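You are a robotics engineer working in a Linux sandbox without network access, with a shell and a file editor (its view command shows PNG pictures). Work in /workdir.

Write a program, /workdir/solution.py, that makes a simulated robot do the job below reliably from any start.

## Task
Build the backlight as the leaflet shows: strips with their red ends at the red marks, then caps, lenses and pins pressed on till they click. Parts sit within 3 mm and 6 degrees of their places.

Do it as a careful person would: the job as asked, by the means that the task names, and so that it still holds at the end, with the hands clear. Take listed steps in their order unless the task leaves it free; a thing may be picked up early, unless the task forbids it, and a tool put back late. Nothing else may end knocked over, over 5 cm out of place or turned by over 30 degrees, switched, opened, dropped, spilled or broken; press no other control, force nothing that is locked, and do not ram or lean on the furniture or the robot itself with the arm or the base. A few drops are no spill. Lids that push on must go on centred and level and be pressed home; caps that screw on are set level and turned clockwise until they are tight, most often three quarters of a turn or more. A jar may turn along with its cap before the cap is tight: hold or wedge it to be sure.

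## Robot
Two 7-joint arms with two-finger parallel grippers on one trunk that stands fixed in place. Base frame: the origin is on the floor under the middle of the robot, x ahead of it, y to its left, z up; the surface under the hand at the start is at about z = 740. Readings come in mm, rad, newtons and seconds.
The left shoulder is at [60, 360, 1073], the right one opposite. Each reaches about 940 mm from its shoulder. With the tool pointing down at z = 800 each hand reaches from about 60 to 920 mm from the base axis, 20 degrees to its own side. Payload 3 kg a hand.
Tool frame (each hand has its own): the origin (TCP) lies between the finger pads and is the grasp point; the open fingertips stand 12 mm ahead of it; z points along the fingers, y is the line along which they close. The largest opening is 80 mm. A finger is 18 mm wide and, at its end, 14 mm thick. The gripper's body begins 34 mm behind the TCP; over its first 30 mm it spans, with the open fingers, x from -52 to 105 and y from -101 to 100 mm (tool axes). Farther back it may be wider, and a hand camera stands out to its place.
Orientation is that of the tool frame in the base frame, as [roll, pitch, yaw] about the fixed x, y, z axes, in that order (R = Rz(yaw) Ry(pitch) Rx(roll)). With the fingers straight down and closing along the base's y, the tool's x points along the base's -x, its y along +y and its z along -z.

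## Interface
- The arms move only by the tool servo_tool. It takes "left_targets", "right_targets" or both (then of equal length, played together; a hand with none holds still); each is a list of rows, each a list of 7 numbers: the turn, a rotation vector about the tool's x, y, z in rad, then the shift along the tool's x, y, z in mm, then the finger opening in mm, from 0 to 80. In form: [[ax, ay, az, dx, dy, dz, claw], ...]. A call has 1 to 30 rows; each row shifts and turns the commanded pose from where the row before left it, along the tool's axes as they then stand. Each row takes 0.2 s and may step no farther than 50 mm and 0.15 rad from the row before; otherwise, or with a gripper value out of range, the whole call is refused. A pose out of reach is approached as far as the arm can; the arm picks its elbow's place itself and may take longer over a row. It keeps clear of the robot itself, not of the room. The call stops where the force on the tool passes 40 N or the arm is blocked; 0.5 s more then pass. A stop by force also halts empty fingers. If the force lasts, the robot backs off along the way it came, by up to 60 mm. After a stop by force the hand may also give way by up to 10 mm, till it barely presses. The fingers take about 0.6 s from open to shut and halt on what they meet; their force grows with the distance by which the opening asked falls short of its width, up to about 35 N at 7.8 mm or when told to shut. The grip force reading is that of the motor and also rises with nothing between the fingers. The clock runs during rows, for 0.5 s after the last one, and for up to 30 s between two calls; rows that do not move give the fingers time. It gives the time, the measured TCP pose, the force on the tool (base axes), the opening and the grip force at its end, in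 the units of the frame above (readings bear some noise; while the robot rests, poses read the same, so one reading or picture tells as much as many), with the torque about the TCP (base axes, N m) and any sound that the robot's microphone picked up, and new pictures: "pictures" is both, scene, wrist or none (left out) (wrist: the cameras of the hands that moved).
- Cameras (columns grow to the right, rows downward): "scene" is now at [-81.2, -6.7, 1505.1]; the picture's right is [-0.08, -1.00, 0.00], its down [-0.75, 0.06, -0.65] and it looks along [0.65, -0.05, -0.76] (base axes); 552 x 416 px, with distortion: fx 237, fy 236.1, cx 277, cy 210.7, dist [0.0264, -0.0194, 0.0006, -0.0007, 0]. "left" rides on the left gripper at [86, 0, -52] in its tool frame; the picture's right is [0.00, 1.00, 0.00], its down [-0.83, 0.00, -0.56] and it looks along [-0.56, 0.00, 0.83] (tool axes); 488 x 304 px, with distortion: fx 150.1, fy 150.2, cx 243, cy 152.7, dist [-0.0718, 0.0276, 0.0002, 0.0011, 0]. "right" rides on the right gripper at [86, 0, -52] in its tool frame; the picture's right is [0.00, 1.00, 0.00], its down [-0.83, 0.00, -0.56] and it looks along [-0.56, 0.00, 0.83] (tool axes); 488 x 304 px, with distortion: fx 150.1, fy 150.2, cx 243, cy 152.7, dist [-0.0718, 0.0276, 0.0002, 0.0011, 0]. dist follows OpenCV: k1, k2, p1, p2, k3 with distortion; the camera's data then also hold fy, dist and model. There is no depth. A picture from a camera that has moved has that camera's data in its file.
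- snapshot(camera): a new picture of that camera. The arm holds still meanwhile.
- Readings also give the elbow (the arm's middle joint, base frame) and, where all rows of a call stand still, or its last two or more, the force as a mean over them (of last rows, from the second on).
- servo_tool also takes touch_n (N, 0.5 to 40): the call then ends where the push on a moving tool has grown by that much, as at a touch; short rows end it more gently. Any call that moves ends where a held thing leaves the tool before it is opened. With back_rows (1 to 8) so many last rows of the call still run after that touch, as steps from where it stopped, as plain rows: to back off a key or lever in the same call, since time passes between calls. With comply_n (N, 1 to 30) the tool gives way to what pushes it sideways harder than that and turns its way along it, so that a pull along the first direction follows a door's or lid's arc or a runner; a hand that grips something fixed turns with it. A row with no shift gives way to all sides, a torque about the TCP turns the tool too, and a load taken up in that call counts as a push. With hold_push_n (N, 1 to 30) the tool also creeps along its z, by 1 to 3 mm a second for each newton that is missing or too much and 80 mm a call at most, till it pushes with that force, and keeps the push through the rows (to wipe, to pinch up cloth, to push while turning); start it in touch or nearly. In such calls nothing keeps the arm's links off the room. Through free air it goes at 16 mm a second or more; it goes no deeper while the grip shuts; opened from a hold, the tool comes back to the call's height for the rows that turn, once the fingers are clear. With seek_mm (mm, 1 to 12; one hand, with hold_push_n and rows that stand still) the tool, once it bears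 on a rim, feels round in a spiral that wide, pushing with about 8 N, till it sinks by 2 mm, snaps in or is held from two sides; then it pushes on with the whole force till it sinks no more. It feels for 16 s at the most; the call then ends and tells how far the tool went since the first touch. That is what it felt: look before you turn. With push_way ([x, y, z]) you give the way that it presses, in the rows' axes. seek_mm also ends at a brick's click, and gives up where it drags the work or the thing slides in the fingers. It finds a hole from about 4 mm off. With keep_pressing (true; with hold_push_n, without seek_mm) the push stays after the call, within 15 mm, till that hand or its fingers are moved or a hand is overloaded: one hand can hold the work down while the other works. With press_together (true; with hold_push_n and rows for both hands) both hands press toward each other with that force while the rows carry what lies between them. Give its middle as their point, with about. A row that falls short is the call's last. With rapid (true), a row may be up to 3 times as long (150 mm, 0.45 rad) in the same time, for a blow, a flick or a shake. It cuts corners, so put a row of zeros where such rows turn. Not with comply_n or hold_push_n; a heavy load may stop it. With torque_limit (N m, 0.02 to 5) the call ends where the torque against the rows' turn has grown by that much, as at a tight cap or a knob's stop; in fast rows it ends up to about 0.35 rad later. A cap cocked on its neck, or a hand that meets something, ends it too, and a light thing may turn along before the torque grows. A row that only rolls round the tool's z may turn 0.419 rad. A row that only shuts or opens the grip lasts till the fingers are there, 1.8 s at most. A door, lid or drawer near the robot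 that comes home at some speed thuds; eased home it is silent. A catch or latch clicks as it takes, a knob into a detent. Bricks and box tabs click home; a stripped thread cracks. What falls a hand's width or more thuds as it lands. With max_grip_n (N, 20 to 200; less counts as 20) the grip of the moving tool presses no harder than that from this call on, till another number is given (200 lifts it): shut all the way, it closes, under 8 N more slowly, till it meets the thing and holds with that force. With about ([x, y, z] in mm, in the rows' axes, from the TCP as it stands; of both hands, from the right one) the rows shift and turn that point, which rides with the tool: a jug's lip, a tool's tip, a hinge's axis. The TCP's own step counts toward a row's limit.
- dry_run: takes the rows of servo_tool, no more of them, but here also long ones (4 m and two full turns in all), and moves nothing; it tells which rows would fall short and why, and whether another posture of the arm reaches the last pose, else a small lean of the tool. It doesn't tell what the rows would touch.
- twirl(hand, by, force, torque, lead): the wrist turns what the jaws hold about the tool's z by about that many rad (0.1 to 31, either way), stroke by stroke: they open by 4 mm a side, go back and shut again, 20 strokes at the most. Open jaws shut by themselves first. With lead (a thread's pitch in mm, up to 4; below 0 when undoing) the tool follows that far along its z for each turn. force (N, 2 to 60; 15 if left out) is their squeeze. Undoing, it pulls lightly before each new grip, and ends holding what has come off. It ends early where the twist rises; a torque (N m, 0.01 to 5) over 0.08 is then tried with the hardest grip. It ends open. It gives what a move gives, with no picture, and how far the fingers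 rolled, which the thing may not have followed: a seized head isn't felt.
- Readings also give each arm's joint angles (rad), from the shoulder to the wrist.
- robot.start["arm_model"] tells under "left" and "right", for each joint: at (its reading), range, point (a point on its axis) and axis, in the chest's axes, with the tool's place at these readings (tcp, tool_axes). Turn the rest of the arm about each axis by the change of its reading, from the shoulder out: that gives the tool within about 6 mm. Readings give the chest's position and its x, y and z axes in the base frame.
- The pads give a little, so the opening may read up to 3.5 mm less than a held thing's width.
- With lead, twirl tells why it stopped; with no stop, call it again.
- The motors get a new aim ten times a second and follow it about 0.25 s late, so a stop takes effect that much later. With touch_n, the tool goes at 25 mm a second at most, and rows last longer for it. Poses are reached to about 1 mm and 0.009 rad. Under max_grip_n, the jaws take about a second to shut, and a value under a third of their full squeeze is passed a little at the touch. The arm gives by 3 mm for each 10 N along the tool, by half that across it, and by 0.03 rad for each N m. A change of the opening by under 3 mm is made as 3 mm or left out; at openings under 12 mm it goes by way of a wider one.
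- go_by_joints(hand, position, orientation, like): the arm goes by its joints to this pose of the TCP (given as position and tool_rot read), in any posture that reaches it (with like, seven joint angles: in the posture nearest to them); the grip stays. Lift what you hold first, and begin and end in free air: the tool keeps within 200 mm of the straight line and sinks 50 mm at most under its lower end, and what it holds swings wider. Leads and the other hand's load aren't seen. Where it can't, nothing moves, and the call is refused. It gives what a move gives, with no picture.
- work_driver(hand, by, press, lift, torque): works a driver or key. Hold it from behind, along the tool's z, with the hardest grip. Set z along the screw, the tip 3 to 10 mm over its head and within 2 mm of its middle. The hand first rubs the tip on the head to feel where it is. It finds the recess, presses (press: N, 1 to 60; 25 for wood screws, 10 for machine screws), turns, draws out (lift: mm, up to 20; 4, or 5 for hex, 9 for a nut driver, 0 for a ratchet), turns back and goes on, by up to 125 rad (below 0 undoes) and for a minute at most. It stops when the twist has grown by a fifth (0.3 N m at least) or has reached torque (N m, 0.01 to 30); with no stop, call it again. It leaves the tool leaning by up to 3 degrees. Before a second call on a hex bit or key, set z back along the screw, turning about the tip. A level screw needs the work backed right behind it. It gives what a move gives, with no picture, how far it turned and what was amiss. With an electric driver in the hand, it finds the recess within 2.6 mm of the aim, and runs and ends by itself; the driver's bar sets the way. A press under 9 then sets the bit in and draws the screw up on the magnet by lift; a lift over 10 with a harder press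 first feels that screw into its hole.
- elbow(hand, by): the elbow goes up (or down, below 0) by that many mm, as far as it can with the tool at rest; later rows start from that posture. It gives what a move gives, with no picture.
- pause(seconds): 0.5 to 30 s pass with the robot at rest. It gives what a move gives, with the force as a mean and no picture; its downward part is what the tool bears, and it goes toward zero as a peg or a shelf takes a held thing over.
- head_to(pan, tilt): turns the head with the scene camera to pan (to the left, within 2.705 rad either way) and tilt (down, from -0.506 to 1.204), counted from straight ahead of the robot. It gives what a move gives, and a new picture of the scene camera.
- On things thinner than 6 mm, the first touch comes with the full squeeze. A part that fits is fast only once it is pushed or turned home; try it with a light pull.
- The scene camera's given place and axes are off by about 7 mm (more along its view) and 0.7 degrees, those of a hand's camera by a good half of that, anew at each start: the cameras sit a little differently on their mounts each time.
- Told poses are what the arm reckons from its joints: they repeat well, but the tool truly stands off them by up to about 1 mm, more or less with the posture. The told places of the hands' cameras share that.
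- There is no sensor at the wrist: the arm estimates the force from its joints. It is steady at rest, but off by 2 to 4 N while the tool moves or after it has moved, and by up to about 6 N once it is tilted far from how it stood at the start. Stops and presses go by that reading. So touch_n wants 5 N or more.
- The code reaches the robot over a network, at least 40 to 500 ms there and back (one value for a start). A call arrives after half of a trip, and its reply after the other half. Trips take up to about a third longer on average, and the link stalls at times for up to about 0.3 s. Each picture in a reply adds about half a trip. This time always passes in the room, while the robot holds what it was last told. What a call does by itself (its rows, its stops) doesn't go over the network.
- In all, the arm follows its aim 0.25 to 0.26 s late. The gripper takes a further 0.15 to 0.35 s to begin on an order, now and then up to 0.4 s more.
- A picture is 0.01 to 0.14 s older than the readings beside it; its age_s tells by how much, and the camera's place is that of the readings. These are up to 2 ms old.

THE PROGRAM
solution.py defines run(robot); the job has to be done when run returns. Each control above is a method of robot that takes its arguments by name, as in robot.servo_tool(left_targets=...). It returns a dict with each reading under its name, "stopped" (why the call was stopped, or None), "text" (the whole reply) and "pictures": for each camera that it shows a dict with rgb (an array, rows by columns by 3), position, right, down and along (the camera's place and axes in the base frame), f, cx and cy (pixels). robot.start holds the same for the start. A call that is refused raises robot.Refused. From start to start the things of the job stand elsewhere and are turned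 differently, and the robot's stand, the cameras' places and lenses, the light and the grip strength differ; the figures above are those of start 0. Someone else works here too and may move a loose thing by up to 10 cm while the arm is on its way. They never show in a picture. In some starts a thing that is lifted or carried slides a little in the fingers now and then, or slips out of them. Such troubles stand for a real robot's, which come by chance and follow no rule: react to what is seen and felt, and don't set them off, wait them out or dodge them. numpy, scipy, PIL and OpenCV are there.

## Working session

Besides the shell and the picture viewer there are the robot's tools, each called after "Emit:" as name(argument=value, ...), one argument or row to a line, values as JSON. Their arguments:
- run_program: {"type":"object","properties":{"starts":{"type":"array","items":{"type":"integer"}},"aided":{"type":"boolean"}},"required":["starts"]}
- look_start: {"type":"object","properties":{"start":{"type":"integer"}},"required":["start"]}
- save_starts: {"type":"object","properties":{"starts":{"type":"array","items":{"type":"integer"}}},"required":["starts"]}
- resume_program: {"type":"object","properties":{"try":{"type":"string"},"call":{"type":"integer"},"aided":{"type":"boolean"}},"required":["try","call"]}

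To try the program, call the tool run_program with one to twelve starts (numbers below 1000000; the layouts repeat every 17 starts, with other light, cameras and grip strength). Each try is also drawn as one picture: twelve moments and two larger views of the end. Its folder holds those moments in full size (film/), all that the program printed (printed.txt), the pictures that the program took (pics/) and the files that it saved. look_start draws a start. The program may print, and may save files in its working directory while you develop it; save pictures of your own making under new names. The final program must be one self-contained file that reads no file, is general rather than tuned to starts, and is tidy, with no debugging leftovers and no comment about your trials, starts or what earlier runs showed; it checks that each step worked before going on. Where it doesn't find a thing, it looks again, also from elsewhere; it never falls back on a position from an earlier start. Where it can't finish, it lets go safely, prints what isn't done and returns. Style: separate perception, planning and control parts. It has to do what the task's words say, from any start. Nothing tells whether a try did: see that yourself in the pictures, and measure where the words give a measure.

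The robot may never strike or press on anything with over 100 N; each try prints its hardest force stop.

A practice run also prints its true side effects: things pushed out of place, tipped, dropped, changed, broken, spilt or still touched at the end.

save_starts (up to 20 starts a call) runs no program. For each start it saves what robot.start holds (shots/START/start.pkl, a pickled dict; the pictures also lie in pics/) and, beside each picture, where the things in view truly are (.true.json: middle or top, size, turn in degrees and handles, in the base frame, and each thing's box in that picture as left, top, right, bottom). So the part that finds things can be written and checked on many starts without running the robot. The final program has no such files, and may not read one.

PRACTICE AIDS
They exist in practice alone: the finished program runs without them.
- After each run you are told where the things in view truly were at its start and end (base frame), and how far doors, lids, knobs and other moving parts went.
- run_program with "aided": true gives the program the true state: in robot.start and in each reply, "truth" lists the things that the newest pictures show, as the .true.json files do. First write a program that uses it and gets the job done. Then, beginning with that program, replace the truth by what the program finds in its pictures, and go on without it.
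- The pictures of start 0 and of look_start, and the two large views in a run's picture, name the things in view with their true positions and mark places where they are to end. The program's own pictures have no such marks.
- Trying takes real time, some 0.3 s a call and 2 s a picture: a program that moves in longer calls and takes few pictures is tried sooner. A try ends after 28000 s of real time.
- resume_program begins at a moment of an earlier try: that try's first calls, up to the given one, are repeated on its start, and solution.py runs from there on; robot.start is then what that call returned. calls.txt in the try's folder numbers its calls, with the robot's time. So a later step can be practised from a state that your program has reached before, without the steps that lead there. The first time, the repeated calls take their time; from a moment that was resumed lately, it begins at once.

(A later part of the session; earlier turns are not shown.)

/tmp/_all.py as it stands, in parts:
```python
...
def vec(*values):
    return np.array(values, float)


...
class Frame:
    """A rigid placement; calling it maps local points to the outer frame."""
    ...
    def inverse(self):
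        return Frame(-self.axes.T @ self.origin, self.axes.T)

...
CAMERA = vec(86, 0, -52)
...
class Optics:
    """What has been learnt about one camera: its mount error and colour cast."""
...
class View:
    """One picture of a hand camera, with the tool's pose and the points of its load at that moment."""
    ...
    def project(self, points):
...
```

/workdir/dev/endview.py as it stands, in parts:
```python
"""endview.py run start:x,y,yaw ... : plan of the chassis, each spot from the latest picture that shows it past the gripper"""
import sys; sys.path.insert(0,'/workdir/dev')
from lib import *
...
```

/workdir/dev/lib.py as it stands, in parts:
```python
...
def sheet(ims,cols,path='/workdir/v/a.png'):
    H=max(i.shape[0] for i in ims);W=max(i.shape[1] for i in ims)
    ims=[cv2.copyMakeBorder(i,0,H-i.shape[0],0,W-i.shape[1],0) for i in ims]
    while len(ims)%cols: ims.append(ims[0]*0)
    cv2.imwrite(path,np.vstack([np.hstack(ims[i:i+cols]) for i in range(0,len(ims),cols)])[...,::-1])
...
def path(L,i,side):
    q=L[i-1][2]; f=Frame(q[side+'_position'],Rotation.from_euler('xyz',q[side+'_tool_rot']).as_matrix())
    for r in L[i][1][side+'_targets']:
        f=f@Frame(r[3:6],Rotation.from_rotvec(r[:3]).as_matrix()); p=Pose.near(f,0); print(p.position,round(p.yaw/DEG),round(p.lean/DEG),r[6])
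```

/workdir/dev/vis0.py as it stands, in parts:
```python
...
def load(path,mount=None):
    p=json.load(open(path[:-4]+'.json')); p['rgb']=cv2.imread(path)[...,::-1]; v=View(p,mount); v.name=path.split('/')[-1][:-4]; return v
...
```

View /workdir/v/a.png

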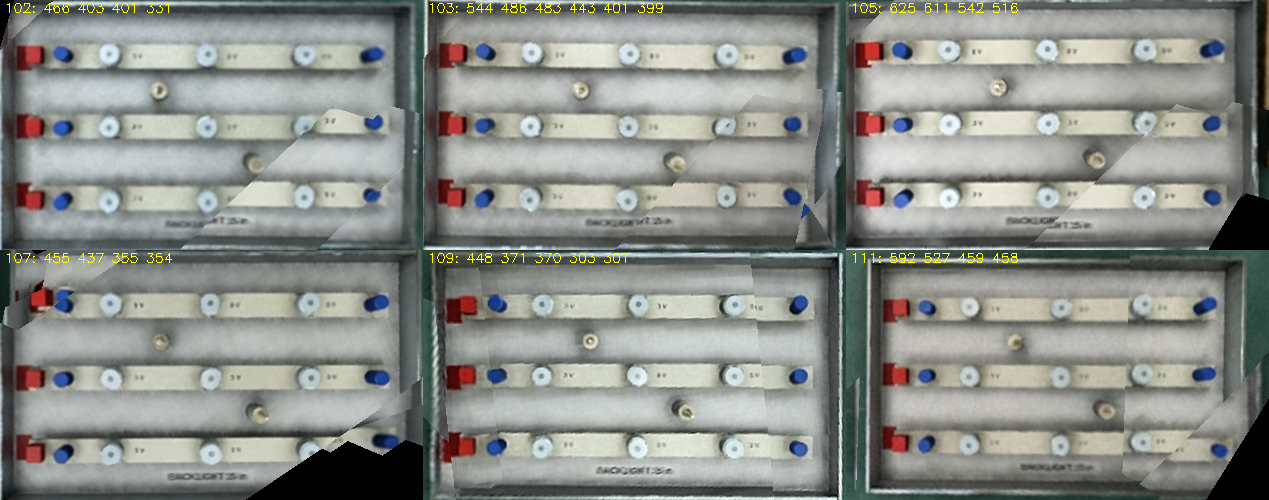

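Emit:
run_program(
  starts=[114,115,116,117,118,131,132,133,134,135,139,140],
)

```text
start 114: the program ran to its end; ended at 1139 s after 552 calls; force stops 3, the hardest at 44 N; side effects: none; picture: runs/025_start114/film.png
truly, at the start (base frame, mm): backlight chassis middle [583.0, 1.0, 750.0], turned -18.0 degrees; diode strip middle [675.0, -199.0, 762.0], turned 8.0 degrees; diode strip middle [682.0, -249.0, 762.0], turned 8.0 degrees; diode strip middle [689.0, -298.0, 762.0], turned 8.0 degrees; retaining cap middle [761.0, -368.0, 757.0], turned -90.0 degrees; retaining cap middle [761.0, -408.0, 757.0], turned -90.0 degrees; retaining cap middle [491.0, -371.0, 745.0], turned -7.0 degrees; retaining cap middle [489.0, -275.0, 745.0], turned -44.0 degrees; retaining cap middle [569.0, -468.0, 745.0], turned 154.0 degrees; diode lens middle [760.0, 326.0, 756.0], turned -8.0 degrees; diode lens middle [804.0, 261.0, 744.0], turned -90.0 degrees; diode lens middle [594.0, 388.0, 744.0], turned -62.0 degrees; diode lens middle [741.0, 263.0, 756.0], turned 142.0 degrees; diode lens middle [701.0, 228.0, 756.0], turned -90.0 degrees; diode lens middle [635.0, 349.0, 744.0], turned -103.0 degrees; diode lens middle [655.0, 270.0, 756.0], turned -90.0 degrees
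truly, at the end (base frame, mm): backlight chassis middle [587.0, -1.0, 750.0], turned -18.0 degrees; diode strip middle [605.0, 56.0, 755.0], turned -18.0 degrees; diode strip middle [587.0, -1.0, 755.0], turned -18.0 degrees; diode strip middle [568.0, -58.0, 755.0], turned -18.0 degrees; retaining cap middle [734.0, 14.0, 759.0], turned -19.0 degrees; retaining cap middle [493.0, 92.0, 759.0], turned -14.0 degrees; retaining cap middle [697.0, -100.0, 759.0], turned -22.0 degrees; retaining cap middle [456.0, -22.0, 759.0], turned -132.0 degrees; retaining cap middle [715.0, -43.0, 759.0], turned -60.0 degrees; retaining cap middle [474.0, 35.0, 759.0], turned -176.0 degrees; diode lens middle [644.0, -83.0, 757.0], turned -7.0 degrees; diode lens middle [511.0, 23.0, 757.0], turned 49.0 degrees; diode lens middle [568.0, -58.0, 757.0], turned -145.0 degrees; diode lens middle [492.0, -34.0, 757.0], turned -135.0 degrees; diode lens middle [663.0, -26.0, 757.0], turned 91.0 degrees; diode lens middle [682.0, 31.0, 757.0], turned -93.0 degrees
Trying again: a cap is not where it was.
Trying again: the left hand lost its load.
Trying again: the lens did not click.
The backlight is built.

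start 115: the program ran to its end; ended at 1207 s after 481 calls; force stops 1, the hardest at 40 N; side effects: none; picture: runs/025_start115/film.png
truly, at the start (base frame, mm): backlight chassis middle [619.0, -9.0, 750.0], turned -93.0 degrees; diode strip middle [673.0, -221.0, 762.0], turned 1.0 degrees; diode strip middle [674.0, -271.0, 762.0], turned 1.0 degrees; diode strip middle [674.0, -321.0, 762.0], turned 1.0 degrees; retaining cap middle [690.0, -537.0, 745.0], turned 60.0 degrees; retaining cap middle [665.0, -502.0, 745.0], turned 152.0 degrees; retaining cap middle [507.0, -369.0, 745.0], turned 114.0 degrees; retaining cap middle [477.0, -415.0, 745.0], turned -33.0 degrees; diode lens middle [808.0, 371.0, 744.0], turned 24.0 degrees; diode lens middle [780.0, 173.0, 744.0], turned 18.0 degrees; diode lens middle [797.0, 213.0, 744.0], turned -106.0 degrees; diode lens middle [769.0, 428.0, 744.0], turned -131.0 degrees; diode lens middle [701.0, 270.0, 756.0], turned -90.0 degrees; diode lens middle [723.0, 176.0, 744.0], turned -95.0 degrees; diode lens middle [555.0, 249.0, 744.0], turned -135.0 degrees; diode lens middle [655.0, 270.0, 756.0], turned -90.0 degrees
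truly, at the end (base frame, mm): backlight chassis middle [623.0, -9.0, 750.0], turned -93.0 degrees; diode strip middle [563.0, -6.0, 755.0], turned -93.0 degrees; diode strip middle [623.0, -9.0, 755.0], turned -93.0 degrees; diode strip middle [683.0, -13.0, 755.0], turned -93.0 degrees; retaining cap middle [689.0, 105.0, 759.0], turned 153.0 degrees; retaining cap middle [615.0, -144.0, 759.0], turned 64.0 degrees; retaining cap middle [569.0, 112.0, 759.0], turned 104.0 degrees; retaining cap middle [675.0, -147.0, 759.0], turned 17.0 degrees; retaining cap middle [555.0, -141.0, 759.0], turned 164.0 degrees; retaining cap middle [629.0, 109.0, 759.0], turned -90.0 degrees; diode lens middle [563.0, -6.0, 757.0], turned 176.0 degrees; diode lens middle [683.0, -13.0, 757.0], turned 18.0 degrees; diode lens middle [679.0, -93.0, 757.0], turned -106.0 degrees; diode lens middle [568.0, 74.0, 757.0], turned 125.0 degrees; diode lens middle [627.0, 71.0, 757.0], turned -74.0 degrees; diode lens middle [559.0, -86.0, 757.0], turned 62.0 degrees
Trying again: the left hand lost its load.
The backlight is built.

start 116: the program ran to its end; ended at 1054 s after 482 calls; force stops 1, the hardest at 40 N; side effects: none; picture: runs/025_start116/film.png
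truly, at the start (base frame, mm): backlight chassis middle [694.0, -2.0, 750.0], turned -170.0 degrees; diode strip middle [689.0, -201.0, 762.0], turned 0.0 degrees; diode strip middle [689.0, -251.0, 762.0], turned 0.0 degrees; diode strip middle [688.0, -301.0, 762.0], turned 0.0 degrees; retaining cap middle [504.0, -367.0, 745.0], turned -1.0 degrees; retaining cap middle [579.0, -508.0, 745.0], turned -121.0 degrees; diode lens middle [846.0, 304.0, 756.0], turned 82.0 degrees; diode lens middle [801.0, 270.0, 756.0], turned -90.0 degrees; diode lens middle [802.0, 195.0, 749.0], turned -1.0 degrees; diode lens middle [763.0, 423.0, 744.0], turned -125.0 degrees; diode lens middle [745.0, 279.0, 756.0], turned -33.0 degrees; diode lens middle [764.0, 214.0, 756.0], turned -138.0 degrees; support pin middle [631.0, 395.0, 746.0], turned 1.0 degrees; support pin middle [561.0, 227.0, 746.0], turned -27.0 degrees; strip rest middle [689.0, -251.0, 749.0], turned -90.0 degrees
truly, at the end (base frame, mm): backlight chassis middle [696.0, -3.0, 750.0], turned -169.0 degrees; diode strip middle [686.0, 55.0, 755.0], turned -169.0 degrees; diode strip middle [696.0, -4.0, 755.0], turned -169.0 degrees; diode strip middle [708.0, -62.0, 755.0], turned -169.0 degrees; retaining cap middle [801.0, 78.0, 759.0], turned -38.0 degrees; retaining cap middle [812.0, 19.0, 759.0], turned 48.0 degrees; retaining cap middle [824.0, -40.0, 759.0], turned 88.0 degrees; retaining cap middle [553.0, 31.0, 759.0], turned -104.0 degrees; retaining cap middle [564.0, -28.0, 759.0], turned -2.0 degrees; retaining cap middle [575.0, -87.0, 759.0], turned 78.0 degrees; diode lens middle [629.0, -77.0, 757.0], turned 53.0 degrees; diode lens middle [764.0, 70.0, 757.0], turned 48.0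 degrees; diode lens middle [686.0, 55.0, 757.0], turned -114.0 degrees; diode lens middle [618.0, -19.0, 757.0], turned -98.0 degrees; diode lens middle [786.0, -47.0, 757.0], turned -30.0 degrees; diode lens middle [708.0, -62.0, 757.0], turned 7.0 degrees
The backlight is built.

start 117: the program ran to its end; ended at 806 s after 410 calls; force stops 0; side effects: none; picture: runs/025_start117/film.png
truly, at the start (base frame, mm): backlight chassis middle [612.0, 7.0, 750.0], turned -91.0 degrees; diode strip middle [693.0, -229.0, 762.0], turned -2.0 degrees; diode strip middle [691.0, -279.0, 762.0], turned -2.0 degrees; diode strip middle [689.0, -329.0, 762.0], turned -2.0 degrees; retaining cap middle [719.0, -396.0, 757.0], turned -86.0 degrees; retaining cap middle [815.0, -485.0, 745.0], turned -98.0 degrees; retaining cap middle [674.0, -399.0, 757.0], turned -86.0 degrees; retaining cap middle [779.0, -423.0, 745.0], turned -147.0 degrees; retaining cap middle [560.0, -368.0, 745.0], turned 63.0 degrees; retaining cap middle [501.0, -400.0, 745.0], turned -80.0 degrees; diode lens middle [881.0, 214.0, 744.0], turned 99.0 degrees; diode lens middle [747.0, 270.0, 756.0], turned -90.0 degrees; diode lens middle [793.0, 198.0, 744.0], turned -104.0 degrees; diode lens middle [701.0, 312.0, 756.0], turned -90.0 degrees; diode lens middle [701.0, 270.0, 756.0], turned -90.0 degrees; diode lens middle [701.0, 228.0, 756.0], turned -90.0 degrees
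truly, at the end (base frame, mm): backlight chassis middle [612.0, 14.0, 750.0], turned -91.0 degrees; diode strip middle [552.0, 16.0, 755.0], turned -91.0 degrees; diode strip middle [612.0, 14.0, 755.0], turned -91.0 degrees; diode strip middle [671.0, 13.0, 755.0], turned -91.0 degrees; retaining cap middle [669.0, -122.0, 759.0], turned 122.0 degrees; retaining cap middle [674.0, 131.0, 759.0], turned 76.0 degrees; retaining cap middle [554.0, 134.0, 759.0], turned -44.0 degrees; retaining cap middle [549.0, -119.0, 759.0], turned -11.0 degrees; retaining cap middle [614.0, 132.0, 759.0], turned 62.0 degrees; retaining cap middle [609.0, -121.0, 759.0], turned -125.0 degrees; diode lens middle [552.0, 16.0, 757.0], turned 157.0 degrees; diode lens middle [610.0, -66.0, 757.0], turned 150.0 degrees; diode lens middle [671.0, 13.0, 757.0], turned -103.0 degrees; diode lens middle [550.0, -64.0, 757.0], turned -134.0 degrees; diode lens middle [670.0, -67.0, 757.0], turned -136.0 degrees; diode lens middle [612.0, 14.0, 757.0], turned -90.0 degrees
The backlight is built.

start 118: the program ran to its end; ended at 983 s after 462 calls; force stops 1, the hardest at 40 N; side effects: none; picture: runs/025_start118/film.png
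truly, at the start (base frame, mm): backlight chassis middle [713.0, -3.0, 750.0], turned -94.0 degrees; diode strip middle [673.0, -222.0, 762.0], turned 0.0 degrees; diode strip middle [673.0, -272.0, 762.0], turned 0.0 degrees; diode strip middle [673.0, -322.0, 762.0], turned 0.0 degrees; retaining cap middle [850.0, -303.0, 745.0], turned -18.0 degrees; retaining cap middle [826.0, -455.0, 745.0], turned 34.0 degrees; retaining cap middle [644.0, -377.0, 757.0], turned -85.0 degrees; diode lens middle [676.0, 415.0, 744.0], turned -90.0 degrees; diode lens middle [859.0, 208.0, 744.0], turned -82.0 degrees; diode lens middle [821.0, 216.0, 744.0], turned -102.0 degrees; diode lens middle [741.0, 331.0, 756.0], turned -2.0 degrees; diode lens middle [701.0, 270.0, 756.0], turned -90.0 degrees; diode lens middle [699.0, 202.0, 749.0], turned 0.0 degrees; diode lens middle [607.0, 311.0, 756.0], turned 83.0 degrees; diode lens middle [655.0, 270.0, 756.0], turned -90.0 degrees; diode lens middle [655.0, 228.0, 756.0], turned -90.0 degrees
truly, at the end (base frame, mm): backlight chassis middle [716.0, -4.0, 750.0], turned -94.0 degrees; diode strip middle [657.0, 0.0, 755.0], turned -94.0 degrees; diode strip middle [717.0, -3.0, 755.0], turned -94.0 degrees; diode strip middle [777.0, -8.0, 755.0], turned -94.0 degrees; retaining cap middle [724.0, 114.0, 759.0], turned 40.0 degrees; retaining cap middle [768.0, -142.0, 759.0], turned -128.0 degrees; retaining cap middle [664.0, 118.0, 759.0], turned -88.0 degrees; retaining cap middle [648.0, -135.0, 759.0], turned 20.0 degrees; retaining cap middle [784.0, 110.0, 759.0], turned -141.0 degrees; diode lens middle [777.0, -8.0, 757.0], turned -14.0 degrees; diode lens middle [782.0, 72.0, 757.0], turned -53.0 degrees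; diode lens middle [722.0, 76.0, 757.0], turned -43.0 degrees; diode lens middle [712.0, -83.0, 757.0], turned -5.0 degrees; diode lens middle [652.0, -80.0, 757.0], turned 120.0 degrees; diode lens middle [772.0, -88.0, 757.0], turned 96.0 degrees; diode lens middle [662.0, 80.0, 757.0], turned -20.0 degrees
The backlight is built.

start 131: the program ran to its end; ended at 1060 s after 490 calls; force stops 2, the hardest at 40 N; side effects: none; picture: runs/025_start131/film.png
truly, at the start (base frame, mm): backlight chassis middle [583.0, 1.0, 750.0], turned -18.0 degrees; diode strip middle [675.0, -199.0, 762.0], turned 8.0 degrees; diode strip middle [682.0, -249.0, 762.0], turned 8.0 degrees; diode strip middle [689.0, -298.0, 762.0], turned 8.0 degrees; retaining cap middle [491.0, -371.0, 745.0], turned -7.0 degrees; retaining cap middle [695.0, -460.0, 745.0], turned -45.0 degrees; retaining cap middle [489.0, -275.0, 745.0], turned -44.0 degrees; retaining cap middle [569.0, -468.0, 745.0], turned 154.0 degrees; diode lens middle [760.0, 326.0, 756.0], turned -8.0 degrees; diode lens middle [804.0, 261.0, 744.0], turned -90.0 degrees; diode lens middle [594.0, 388.0, 744.0], turned -62.0 degrees; diode lens middle [741.0, 263.0, 756.0], turned 142.0 degrees; diode lens middle [701.0, 228.0, 756.0], turned -90.0 degrees; diode lens middle [635.0, 349.0, 744.0], turned -103.0 degrees; diode lens middle [655.0, 270.0, 756.0], turned -90.0 degrees; diode lens middle [595.0, 179.0, 744.0], turned 95.0 degrees
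truly, at the end (base frame, mm): backlight chassis middle [586.0, -4.0, 750.0], turned -18.0 degrees; diode strip middle [605.0, 53.0, 755.0], turned -18.0 degrees; diode strip middle [585.0, -4.0, 755.0], turned -18.0 degrees; diode strip middle [567.0, -61.0, 755.0], turned -18.0 degrees; retaining cap middle [733.0, 10.0, 759.0], turned -20.0 degrees; retaining cap middle [493.0, 90.0, 759.0], turned -13.0 degrees; retaining cap middle [695.0, -103.0, 759.0], turned -38.0 degrees; retaining cap middle [455.0, -24.0, 759.0], turned 30.0 degrees; retaining cap middle [714.0, -47.0, 759.0], turned -42.0 degrees; retaining cap middle [474.0, 33.0, 759.0], turned -177.0 degrees; diode lens middle [567.0, -61.0, 757.0], turned -7.0 degrees; diode lens middle [509.0, 21.0, 757.0], turned 96.0 degrees; diode lens middle [643.0, -86.0, 757.0], turned 150.0 degrees; diode lens middle [491.0, -36.0, 757.0], turned -135.0 degrees; diode lens middle [585.0, -4.0, 757.0], turned 63.0 degrees; diode lens middle [681.0, 28.0, 757.0], turned -90.0 degrees
Trying again: the lens did not click.
The backlight is built.

start 132: the program ran to its end; ended at 961 s after 427 calls; force stops 0; side effects: none; picture: runs/025_start132/film.png
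truly, at the start (base frame, mm): backlight chassis middle [619.0, -9.0, 750.0], turned -93.0 degrees; diode strip middle [673.0, -221.0, 762.0], turned 1.0 degrees; diode strip middle [674.0, -271.0, 762.0], turned 1.0 degrees; diode strip middle [674.0, -321.0, 762.0], turned 1.0 degrees; retaining cap middle [690.0, -537.0, 745.0], turned 60.0 degrees; retaining cap middle [665.0, -502.0, 745.0], turned 152.0 degrees; retaining cap middle [507.0, -369.0, 745.0], turned 114.0 degrees; retaining cap middle [477.0, -415.0, 745.0], turned -33.0 degrees; diode lens middle [808.0, 371.0, 744.0], turned 24.0 degrees; diode lens middle [780.0, 173.0, 744.0], turned 18.0 degrees; diode lens middle [797.0, 213.0, 744.0], turned -106.0 degrees; diode lens middle [769.0, 428.0, 744.0], turned -131.0 degrees; diode lens middle [701.0, 270.0, 756.0], turned -90.0 degrees; diode lens middle [723.0, 176.0, 744.0], turned -95.0 degrees; diode lens middle [555.0, 249.0, 744.0], turned -135.0 degrees; diode lens middle [655.0, 270.0, 756.0], turned -90.0 degrees
truly, at the end (base frame, mm): backlight chassis middle [620.0, -8.0, 750.0], turned -94.0 degrees; diode strip middle [560.0, -4.0, 755.0], turned -94.0 degrees; diode strip middle [621.0, -8.0, 755.0], turned -94.0 degrees; diode strip middle [681.0, -12.0, 755.0], turned -94.0 degrees; retaining cap middle [568.0, 114.0, 759.0], turned 28.0 degrees; retaining cap middle [672.0, -146.0, 759.0], turned -66.0 degrees; retaining cap middle [628.0, 110.0, 759.0], turned 107.0 degrees; retaining cap middle [612.0, -142.0, 759.0], turned 136.0 degrees; retaining cap middle [552.0, -139.0, 759.0], turned 163.0 degrees; retaining cap middle [688.0, 106.0, 759.0], turned -126.0 degrees; diode lens middle [555.0, -84.0, 757.0],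 turned 179.0 degrees; diode lens middle [685.0, 68.0, 757.0], turned 16.0 degrees; diode lens middle [676.0, -92.0, 757.0], turned -120.0 degrees; diode lens middle [560.0, -4.0, 757.0], turned -129.0 degrees; diode lens middle [615.0, -88.0, 757.0], turned 164.0 degrees; diode lens middle [566.0, 76.0, 757.0], turned -43.0 degrees
Trying again: no loose cap is in sight.
The backlight is built.

start 133: the program ran to its end; ended at 971 s after 451 calls; force stops 1, the hardest at 40 N; side effects: none; picture: runs/025_start133/film.png
truly, at the start (base frame, mm): backlight chassis middle [694.0, -2.0, 750.0], turned -170.0 degrees; diode strip middle [689.0, -201.0, 762.0], turned 0.0 degrees; diode strip middle [689.0, -251.0, 762.0], turned 0.0 degrees; diode strip middle [688.0, -301.0, 762.0], turned 0.0 degrees; retaining cap middle [504.0, -367.0, 745.0], turned -1.0 degrees; retaining cap middle [579.0, -508.0, 745.0], turned -121.0 degrees; diode lens middle [846.0, 304.0, 756.0], turned 82.0 degrees; diode lens middle [824.0, 161.0, 744.0], turned -98.0 degrees; diode lens middle [801.0, 270.0, 756.0], turned -90.0 degrees; diode lens middle [802.0, 195.0, 749.0], turned -1.0 degrees; diode lens middle [763.0, 423.0, 744.0], turned -125.0 degrees; diode lens middle [745.0, 279.0, 756.0], turned -33.0 degrees; diode lens middle [764.0, 214.0, 756.0], turned -138.0 degrees; support pin middle [631.0, 395.0, 746.0], turned 1.0 degrees; support pin middle [561.0, 227.0, 746.0], turned -27.0 degrees; strip rest middle [689.0, -251.0, 749.0], turned -90.0 degrees
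truly, at the end (base frame, mm): backlight chassis middle [700.0, -3.0, 750.0], turned -170.0 degrees; diode strip middle [689.0, 56.0, 755.0], turned -170.0 degrees; diode strip middle [700.0, -3.0, 755.0], turned -170.0 degrees; diode strip middle [711.0, -62.0, 755.0], turned -170.0 degrees; retaining cap middle [805.0, 77.0, 759.0], turned -157.0 degrees; retaining cap middle [816.0, 18.0, 759.0], turned 49.0 degrees; retaining cap middle [827.0, -41.0, 759.0], turned 86.0 degrees; retaining cap middle [556.0, 31.0, 759.0], turned -105.0 degrees; retaining cap middle [567.0, -28.0, 759.0], turned 2.0 degrees; retaining cap middle [578.0, -87.0, 759.0], turned -30.0 degrees; diode lens middle [711.0, -62.0, 757.0], turned 52.0 degrees; diode lens middle [610.0, 42.0, 757.0], turned 65.0 degrees; diode lens middle [689.0, 56.0, 757.0], turned -113.0 degrees; diode lens middle [779.0, 11.0, 757.0], turned -128.0 degrees; diode lens middle [621.0, -17.0, 757.0], turned -120.0 degrees; diode lens middle [632.0, -76.0, 757.0], turned 21.0 degrees
The backlight is built.

start 134: the program ran to its end; ended at 1721 s after 668 calls; force stops 1, the hardest at 42 N; side effects: none; picture: runs/025_start134/film.png
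truly, at the start (base frame, mm): backlight chassis middle [612.0, 7.0, 750.0], turned -91.0 degrees; diode strip middle [693.0, -229.0, 762.0], turned -2.0 degrees; diode strip middle [691.0, -279.0, 762.0], turned -2.0 degrees; diode strip middle [689.0, -329.0, 762.0], turned -2.0 degrees; retaining cap middle [719.0, -396.0, 757.0], turned -86.0 degrees; retaining cap middle [815.0, -485.0, 745.0], turned -98.0 degrees; retaining cap middle [674.0, -399.0, 757.0], turned -86.0 degrees; retaining cap middle [779.0, -423.0, 745.0], turned -147.0 degrees; retaining cap middle [560.0, -368.0, 745.0], turned 63.0 degrees; retaining cap middle [501.0, -400.0, 745.0], turned -80.0 degrees; diode lens middle [747.0, 270.0, 756.0], turned -90.0 degrees; diode lens middle [701.0, 312.0, 756.0], turned -90.0 degrees; diode lens middle [701.0, 270.0, 756.0], turned -90.0 degrees; diode lens middle [701.0, 228.0, 756.0], turned -90.0 degrees; diode lens middle [693.0, 404.0, 744.0], turned -153.0 degrees; diode lens middle [604.0, 292.0, 756.0], turned -121.0 degrees
truly, at the end (base frame, mm): backlight chassis middle [615.0, 8.0, 750.0], turned -91.0 degrees; diode strip middle [556.0, 8.0, 755.0], turned -91.0 degrees; diode strip middle [616.0, 7.0, 755.0], turned -91.0 degrees; diode strip middle [676.0, 7.0, 755.0], turned -91.0 degrees; retaining cap middle [673.0, -129.0, 759.0], turned 115.0 degrees; retaining cap middle [553.0, -126.0, 759.0], turned 16.0 degrees; retaining cap middle [558.0, 127.0, 759.0], turned -73.0 degrees; retaining cap middle [678.0, 124.0, 759.0], turned 19.0 degrees; retaining cap middle [618.0, 126.0, 759.0], turned 64.0 degrees; retaining cap middle [613.0, -127.0, 759.0], turned -125.0 degrees; diode lens middle [399.0, -41.0, 744.0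], turned -18.0 degrees; diode lens middle [556.0, 8.0, 757.0], turned -90.0 degrees; diode lens middle [614.0, -73.0, 757.0], turned -104.0 degrees; diode lens middle [677.0, 87.0, 757.0], turned 46.0 degrees; diode lens middle [674.0, -73.0, 757.0], turned -90.0 degrees; diode lens middle [676.0, 7.0, 757.0], turned -90.0 degrees
Trying again: the lens did not click.
Trying again: the left hand lost its load.
Trying again: the fingers did not find what was seen.
Not done: lens at (-80, -60), pin at (-40, 30), pin at (40, -30)

start 135: the program ran to its end; ended at 1069 s after 497 calls; force stops 0; side effects: none; picture: runs/025_start135/film.png
truly, at the start (base frame, mm): backlight chassis middle [713.0, -3.0, 750.0], turned -94.0 degrees; diode strip middle [673.0, -222.0, 762.0], turned 0.0 degrees; diode strip middle [673.0, -272.0, 762.0], turned 0.0 degrees; diode strip middle [673.0, -322.0, 762.0], turned 0.0 degrees; retaining cap middle [826.0, -455.0, 745.0], turned 34.0 degrees; retaining cap middle [644.0, -377.0, 757.0], turned -85.0 degrees; retaining cap middle [648.0, -417.0, 757.0], turned -85.0 degrees; retaining cap middle [569.0, -373.0, 745.0], turned -40.0 degrees; retaining cap middle [618.0, -466.0, 745.0], turned -15.0 degrees; diode lens middle [676.0, 415.0, 744.0], turned -90.0 degrees; diode lens middle [859.0, 208.0, 744.0], turned -82.0 degrees; diode lens middle [821.0, 216.0, 744.0], turned -102.0 degrees; diode lens middle [741.0, 331.0, 756.0], turned -2.0 degrees; diode lens middle [701.0, 270.0, 756.0], turned -90.0 degrees; diode lens middle [699.0, 202.0, 749.0], turned 0.0 degrees; diode lens middle [607.0, 311.0, 756.0], turned 83.0 degrees
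truly, at the end (base frame, mm): backlight chassis middle [715.0, -6.0, 750.0], turned -95.0 degrees; diode strip middle [656.0, 0.0, 755.0], turned -96.0 degrees; diode strip middle [716.0, -6.0, 755.0], turned -96.0 degrees; diode strip middle [775.0, -9.0, 755.0], turned -96.0 degrees; retaining cap middle [643.0, -134.0, 759.0], turned 11.0 degrees; retaining cap middle [786.0, 106.0, 759.0], turned 34.0 degrees; retaining cap middle [667.0, 117.0, 759.0], turned -100.0 degrees; retaining cap middle [762.0, -146.0, 759.0], turned 121.0 degrees; retaining cap middle [727.0, 112.0, 759.0], turned -128.0 degrees; retaining cap middle [703.0, -140.0, 759.0], turned -31.0 degrees; diode lens middle [775.0, -9.0, 757.0], turned 165.0 degrees; diode lens middle [708.0, -86.0, 757.0], turned -97.0 degrees; diode lens middle [716.0, -6.0, 757.0], turned -165.0 degrees; diode lens middle [783.0, 71.0, 757.0], turned 161.0 degrees; diode lens middle [648.0, -80.0, 757.0], turned -136.0 degrees; diode lens middle [767.0, -89.0, 757.0], turned 27.0 degrees
The backlight is built.

start 139: the program ran to its end; ended at 1176 s after 533 calls; force stops 2, the hardest at 40 N; side effects: none; picture: runs/025_start139/film.png
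truly, at the start (base frame, mm): backlight chassis middle [607.0, 89.0, 750.0], turned -87.0 degrees; diode strip middle [673.0, -122.0, 762.0], turned 0.0 degrees; diode strip middle [673.0, -172.0, 762.0], turned 0.0 degrees; diode strip middle [673.0, -222.0, 762.0], turned 0.0 degrees; retaining cap middle [612.0, -320.0, 757.0], turned 69.0 degrees; retaining cap middle [570.0, -339.0, 757.0], turned 123.0 degrees; retaining cap middle [702.0, -288.0, 745.0], turned 49.0 degrees; retaining cap middle [523.0, -375.0, 745.0], turned 45.0 degrees; diode lens middle [800.0, 455.0, 744.0], turned 155.0 degrees; diode lens middle [747.0, 370.0, 756.0], turned -90.0 degrees; diode lens middle [781.0, 237.0, 744.0], turned 87.0 degrees; diode lens middle [691.0, 461.0, 744.0], turned 90.0 degrees; diode lens middle [701.0, 370.0, 756.0], turned -90.0 degrees; diode lens middle [701.0, 328.0, 756.0], turned -90.0 degrees; diode lens middle [522.0, 376.0, 744.0], turned 33.0 degrees; diode lens middle [642.0, 376.0, 756.0], turned 31.0 degrees
truly, at the end (base frame, mm): backlight chassis middle [612.0, 85.0, 750.0], turned -88.0 degrees; diode strip middle [552.0, 82.0, 755.0], turned -88.0 degrees; diode strip middle [612.0, 85.0, 755.0], turned -88.0 degrees; diode strip middle [671.0, 87.0, 755.0], turned -88.0 degrees; retaining cap middle [607.0, 202.0, 759.0], turned 138.0 degrees; retaining cap middle [547.0, 200.0, 759.0], turned 62.0 degrees; retaining cap middle [617.0, -50.0, 759.0], turned 53.0 degrees; retaining cap middle [557.0, -53.0, 759.0], turned 108.0 degrees; retaining cap middle [677.0, -48.0, 759.0], turned 49.0 degrees; retaining cap middle [667.0, 205.0, 759.0], turned 55.0 degrees; diode lens middle [555.0, 2.0, 757.0], turned 154.0 degrees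; diode lens middle [612.0, 85.0, 757.0], turned -75.0 degrees; diode lens middle [671.0, 87.0, 757.0], turned 87.0 degrees; diode lens middle [552.0, 82.0, 757.0], turned -58.0 degrees; diode lens middle [615.0, 5.0, 757.0], turned -121.0 degrees; diode lens middle [668.0, 167.0, 757.0], turned -90.0 degrees
The backlight is built.

start 140: the program ran to its end; ended at 1099 s after 488 calls; force stops 0; side effects: none; picture: runs/025_start140/film.png
truly, at the start (base frame, mm): backlight chassis middle [641.0, -55.0, 750.0], turned -96.0 degrees; diode strip middle [759.0, -277.0, 762.0], turned -3.0 degrees; diode strip middle [756.0, -326.0, 762.0], turned -3.0 degrees; diode strip middle [754.0, -376.0, 762.0], turned -3.0 degrees; retaining cap middle [710.0, -454.0, 757.0], turned -90.0 degrees; retaining cap middle [808.0, -478.0, 745.0], turned -37.0 degrees; retaining cap middle [648.0, -458.0, 757.0], turned -77.0 degrees; retaining cap middle [598.0, -505.0, 745.0], turned -82.0 degrees; diode lens middle [845.0, 276.0, 744.0], turned -173.0 degrees; diode lens middle [849.0, 229.0, 744.0], turned 32.0 degrees; diode lens middle [803.0, 15.0, 744.0], turned -84.0 degrees; diode lens middle [731.0, 262.0, 756.0], turned 22.0 degrees; diode lens middle [751.0, 220.0, 756.0], turned -90.0 degrees; diode lens middle [751.0, 178.0, 756.0], turned -90.0 degrees; diode lens middle [655.0, 342.0, 744.0], turned 80.0 degrees; diode lens middle [705.0, 220.0, 756.0], turned -90.0 degrees
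truly, at the end (base frame, mm): backlight chassis middle [643.0, -56.0, 750.0], turned -96.0 degrees; diode strip middle [583.0, -49.0, 755.0], turned -96.0 degrees; diode strip middle [642.0, -56.0, 755.0], turned -96.0 degrees; diode strip middle [702.0, -62.0, 755.0], turned -96.0 degrees; retaining cap middle [568.0, -183.0, 759.0], turned -105.0 degrees; retaining cap middle [715.0, 55.0, 759.0], turned 161.0 degrees; retaining cap middle [596.0, 68.0, 759.0], turned -88.0 degrees; retaining cap middle [628.0, -190.0, 759.0], turned -11.0 degrees; retaining cap middle [656.0, 62.0, 759.0], turned -77.0 degrees; retaining cap middle [687.0, -197.0, 759.0], turned -177.0 degrees; diode lens middle [634.0, -135.0, 757.0], turned -143.0 degrees; diode lens middle [574.0, -129.0, 757.0], turned 17.0 degrees; diode lens middle [702.0, -62.0, 757.0], turned -85.0 degrees; diode lens middle [583.0, -49.0, 757.0], turned -160.0 degrees; diode lens middle [592.0, 30.0, 757.0], turned -90.0 degrees; diode lens middle [651.0, 24.0, 757.0], turned -90.0 degrees
Trying again: the left hand lost its load.
The backlight is built.
```

```bash
cd /workdir; cmp solution.py bak/final_024.py && echo same; ls runs | tail -13; wc -l runs/025_start134/calls.txt; python3 - <<'E'
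import glob,json,os
P=sorted(glob.glob('/workdir/runs/025_start134/pics/*.json'),key=lambda f:int(os.path.basename(f).split('_')[0]))
print(len(P))
for f in P[-130:]:
    p=json.load(open(f)); print(os.path.basename(f)[:-5],[round(x) for x in p['position']],[round(x,1) for x in p['along']],end=' | ')
E
```

```text
same
024_start113
025_start114
025_start115
025_start116
025_start117
025_start118
025_start131
025_start132
025_start133
025_start134
025_start135
025_start139
025_start140
668 runs/025_start134/calls.txt
226
370_right [486, 88, 782] [0.9, -0.0, -0.4] | 373_right [486, 88, 783] [0.9, -0.0, -0.4] | 374_right [399, 79, 864] [0.2, 0.0, -1.0] | 385_left [400, 80, 875] [0.2, -0.0, -1.0] | 386_left [460, 91, 845] [-0.8, -0.2, -0.6] | 387_left [498, 60, 814] [-0.7, 0.1, -0.7] | 391_left [400, 81, 865] [-0.1, -0.2, -1.0] | 397_left [401, 81, 876] [-0.1, -0.2, -1.0] | 398_left [456, 91, 845] [-0.8, -0.1, -0.6] | 399_left [393, 88, 878] [-0.3, 0.1, -1.0] | 402_left [440, 80, 866] [0.2, 0.0, -1.0] | 406_left [697, 365, 1021] [0.3, -0.1, -1.0] | 407_left [613, 90, 1021] [0.3, -0.1, -1.0] | 408_left [425, 65, 1021] [0.3, -0.1, -1.0] | 410_left [437, 366, 1022] [0.3, -0.1, -1.0] | 412_right [695, -476, 1021] [0.3, 0.1, -1.0] | 413_right [666, -177, 1020] [0.3, 0.1, -1.0] | 415_right [664, -175, 1020] [0.3, 0.1, -1.0] | 416_right [424, -175, 1020] [0.3, 0.1, -1.0] | 417_right [435, -476, 1020] [0.3, 0.1, -1.0] | 419_left [474, 123, 870] [0.2, 0.0, -1.0] | 421_right [473, 124, 869] [0.2, -0.0, -1.0] | 423_right [484, 120, 877] [0.3, -0.1, -1.0] | 426_right [360, 38, 865] [-0.2, 0.1, -1.0] | 432_right [360, 40, 874] [-0.2, 0.1, -1.0] | 433_right [412, 25, 845] [-0.6, 0.2, -0.7] | 434_right [453, -14, 771] [-0.8, 0.5, -0.4] | 437_right [400, 0, 865] [-0.1, 0.1, -1.0] | 444_right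 [400, -1, 870] [-0.1, 0.2, -1.0] | 445_right [409, -4, 877] [0.2, -0.1, -1.0] | 448_right [360, 0, 865] [-0.1, 0.2, -1.0] | 453_right [360, 0, 875] [-0.2, 0.2, -1.0] | 454_right [408, -29, 844] [-0.7, 0.4, -0.6] | 455_right [456, -49, 771] [-0.8, 0.4, -0.4] | 458_right [400, 0, 865] [-0.2, 0.2, -1.0] | 464_right [401, 0, 871] [-0.2, 0.1, -1.0] | 465_right [411, -4, 878] [0.2, -0.1, -1.0] | 468_right [360, 0, 866] [-0.1, 0.1, -1.0] | 473_right [360, 0, 875] [-0.2, 0.2, -1.0] | 474_right [406, -29, 845] [-0.7, 0.4, -0.6] | 475_right [453, -53, 772] [-0.8, 0.4, -0.4] | 478_right [400, 1, 866] [-0.2, 0.1, -1.0] | 483_right [400, -1, 870] [-0.1, 0.2, -1.0] | 485_right [408, -7, 878] [0.2, -0.1, -1.0] | 488_right [360, -1, 866] [-0.1, 0.2, -1.0] | 493_right [360, -1, 875] [-0.2, 0.2, -1.0] | 494_right [409, -27, 845] [-0.7, 0.4, -0.6] | 495_right [455, -52, 771] [-0.8, 0.5, -0.4] | 498_right [400, -1, 865] [-0.2, 0.1, -1.0] | 504_right [400, 0, 870] [-0.2, 0.1, -1.0] | 505_right [411, -5, 877] [0.2, -0.1, -1.0] | 509_right [360, 0, 866] [-0.2, 0.1, -1.0] | 515_right [360, 0, 875] [-0.1, 0.1, -1.0] | 516_right [408, -28, 844] [-0.7, 0.4, -0.6] | 517_right [456, -52, 771] [-0.8, 0.4, -0.4] | 520_right [401, 0, 866] [-0.2, 0.1, -1.0] | 525_right [400, 0, 870] [-0.1, 0.2, -1.0] | 526_right [407, -5, 877] [0.2, -0.1, -1.0] | 529_right [361, 0, 865] [-0.1, 0.2, -1.0] | 535_right [360, -1, 875] [-0.1, 0.2, -1.0] | 536_right [407, -31, 845] [-0.7, 0.4, -0.6] | 537_right [454, -55, 772] [-0.8, 0.5, -0.4] | 540_right [401, -1, 866] [-0.1, 0.2, -1.0] | 545_right [399, 0, 871] [-0.1, 0.1, -1.0] | 546_right [409, -6, 877] [0.2, -0.1, -1.0] | 549_right [359, 0, 865] [-0.1, 0.1, -1.0] | 554_right [361, 0, 874] [-0.2, 0.2, -1.0] | 555_right [408, -27, 844] [-0.7, 0.4, -0.6] | 557_right [456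, -50, 771] [-0.8, 0.4, -0.4] | 560_right [401, 0, 865] [-0.2, 0.1, -1.0] | 565_right [400, 0, 871] [-0.1, 0.1, -1.0] | 566_right [408, -4, 877] [0.2, -0.1, -1.0] | 570_right [360, 0, 865] [-0.1, 0.1, -1.0] | 575_right [360, -1, 875] [-0.2, 0.2, -1.0] | 576_right [408, -28, 843] [-0.7, 0.4, -0.6] | 577_right [455, -52, 771] [-0.8, 0.5, -0.4] | 580_right [400, -1, 865] [-0.2, 0.2, -1.0] | 586_right [400, 0, 870] [-0.1, 0.2, -1.0] | 587_right [408, -4, 877] [0.2, -0.1, -1.0] | 590_right [361, -1, 865] [-0.2, 0.2, -1.0] | 595_right [360, 0, 875] [-0.2, 0.1, -1.0] | 596_right [406, -31, 844] [-0.7, 0.4, -0.6] | 597_right [453, -55, 772] [-0.8, 0.5, -0.4] | 600_right [400, -1, 866] [-0.1, 0.1, -1.0] | 605_right [400, 0, 870] [-0.2, 0.1, -1.0] | 606_right [409, -3, 877] [0.2, -0.1, -1.0] | 615_left [670, 455, 1020] [0.3, -0.0, -1.0] | 616_left [648, 176, 1019] [0.3, -0.0, -1.0] | 618_left [647, 178, 1020] [0.3, -0.0, -1.0] | 619_left [453, 164, 1021] [0.3, -0.0, -1.0] | 620_left [463, 464, 1020] [0.3, -0.0, -1.0] | 623_right [673, -377, 1021] [0.3, 0.0, -1.0] | 624_right [621, -106, 1021] [0.3, 0.0, -1.0] | 625_right [452, -77, 1020] [0.3, 0.0, -1.0] | 626_right [462, -376, 1020] [0.3, 0.0, -1.0] | 627_right [424, -14, 868] [0.2, 0.0, -1.0] | 628_right [432, -20, 877] [0.2, -0.2, -1.0] | 631_right [399, -41, 865] [-0.1, 0.2, -1.0] | 638_right [401, -40, 875] [-0.1, 0.2, -1.0] | 639_right [441, -75, 846] [-0.6, 0.5, -0.6] | 640_right [460, -129, 772] [-0.5, 0.8, -0.4] | 643_right [400, -41, 866] [-0.1, 0.2, -1.0] | 648_right [400, -40, 870] [-0.2, 0.2, -1.0] | 649_right [407, -47, 877] [0.2, -0.2, -1.0] | 652_right [401, -41, 865] [-0.2, 0.1, -1.0] | 657_right [400, -41, 875] [-0.1, 0.2, -1.0] | 658_right [440, -78, 845] [-0.6, 0.5, -0.6] | 659_right [460, -131, 771] [-0.5, 0.8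, -0.4] | 662_right [400, -41, 865] [-0.1, 0.2, -1.0] | 668_right [400, -40, 870] [-0.1, 0.1, -1.0] | 669_right [407, -47, 877] [0.2, -0.2, -1.0] | 672_right [400, -40, 865] [-0.1, 0.1, -1.0] | 677_right [400, -41, 874] [-0.1, 0.2, -1.0] | 678_right [444, -76, 844] [-0.6, 0.5, -0.6] | 679_right [456, -133, 771] [-0.5, 0.8, -0.3] | 682_right [401, -40, 865] [-0.1, 0.2, -1.0] | 687_right [399, -40, 870] [-0.1, 0.1, -1.0] | 688_right [407, -46, 877] [0.2, -0.2, -1.0] | 691_right [400, -40, 865] [-0.1, 0.1, -1.0] | 697_right [400, -40, 874] [-0.1, 0.2, -1.0] | 698_right [443, -75, 844] [-0.6, 0.5, -0.6] | 699_right [462, -128, 771] [-0.5, 0.8, -0.4] | 702_right [401, -40, 865] [-0.1, 0.2, -1.0] | 707_right [400, -40, 871] [-0.1, 0.1, -1.0] | 708_right [406, -48, 877] [0.2, -0.2, -1.0] | 711_right [400, -40, 865] [-0.1, 0.1, -1.0] | 716_right [400, -41, 874] [-0.1, 0.2, -1.0] | 717_right [443, -73, 843] [-0.7, 0.5, -0.6] | 718_right [460, -129, 770] [-0.5, 0.8, -0.4] | 721_right [400, -41, 866] [-0.1, 0.2, -1.0] | 
```

View /workdir/runs/025_start134/film.png

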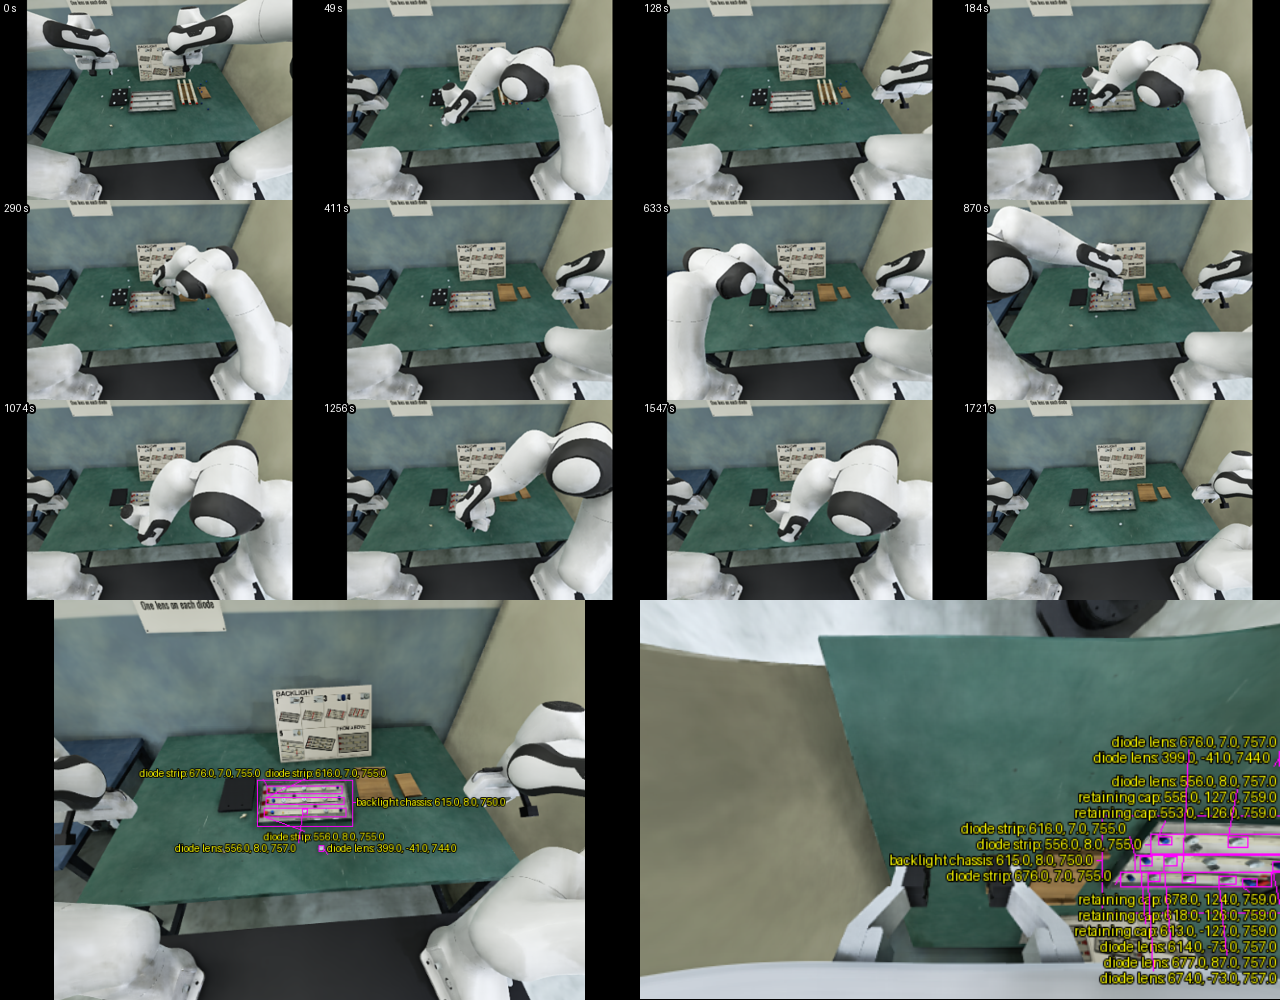

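```bash
cd /workdir; cat > /tmp/c.py <<'E'
import sys; sys.path.insert(0,'/workdir/dev')
from lib import *
CAM=Frame(CAMERA,np.array([[0,1,0],[-.829,0,-.559],[-.559,0,.829]]).T)
def view(png):
    p=json.load(open(png[:-3]+'json')); p['rgb']=cv2.imread(png)[...,::-1]
    v=View(p,Optics(),Frame(),30); v.tool=v.told@CAM.inverse(); return v
D='/workdir/runs/025_start134/pics/'
items=[('419_left',(474,123)),('421_right',(474,123)),('423_right',(474,123)),('432_right',(360,40)),('433_right',(360,40)),('434_right',(360,40)),
('444_right',(400,0)),('445_right',(400,0)),('453_right',(360,0)),('454_right',(360,0)),('455_right',(360,0)),('464_right',(400,0)),
('465_right',(400,0)),('473_right',(360,0)),('474_right',(360,0)),('475_right',(360,0)),('483_right',(400,0)),('485_right',(400,0)),
('707_right',(400,-40)),('708_right',(400,-40)),('716_right',(400,-40)),('717_right',(400,-40)),('718_right',(400,-40)),('349_left',(400,80))]
ims=[]
for n,p in items:
    try: v=view(D+n+'.png')
    except Exception as e: continue
    c=v.project(vec(*p,746)); k=5; r=21
    im=cv2.getRectSubPix(cv2.resize(v.rgb.astype(np.uint8),None,fx=k,fy=k,interpolation=cv2.INTER_CUBIC),(2*r*k,2*r*k),tuple(((c+.5)*k).tolist()))
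    cv2.putText(im,n,(4,14),0,.5,(255,255,0),1); ims.append(im)
sheet(ims,6)
E
python3 /tmp/c.py
```

```text
(no output)
```

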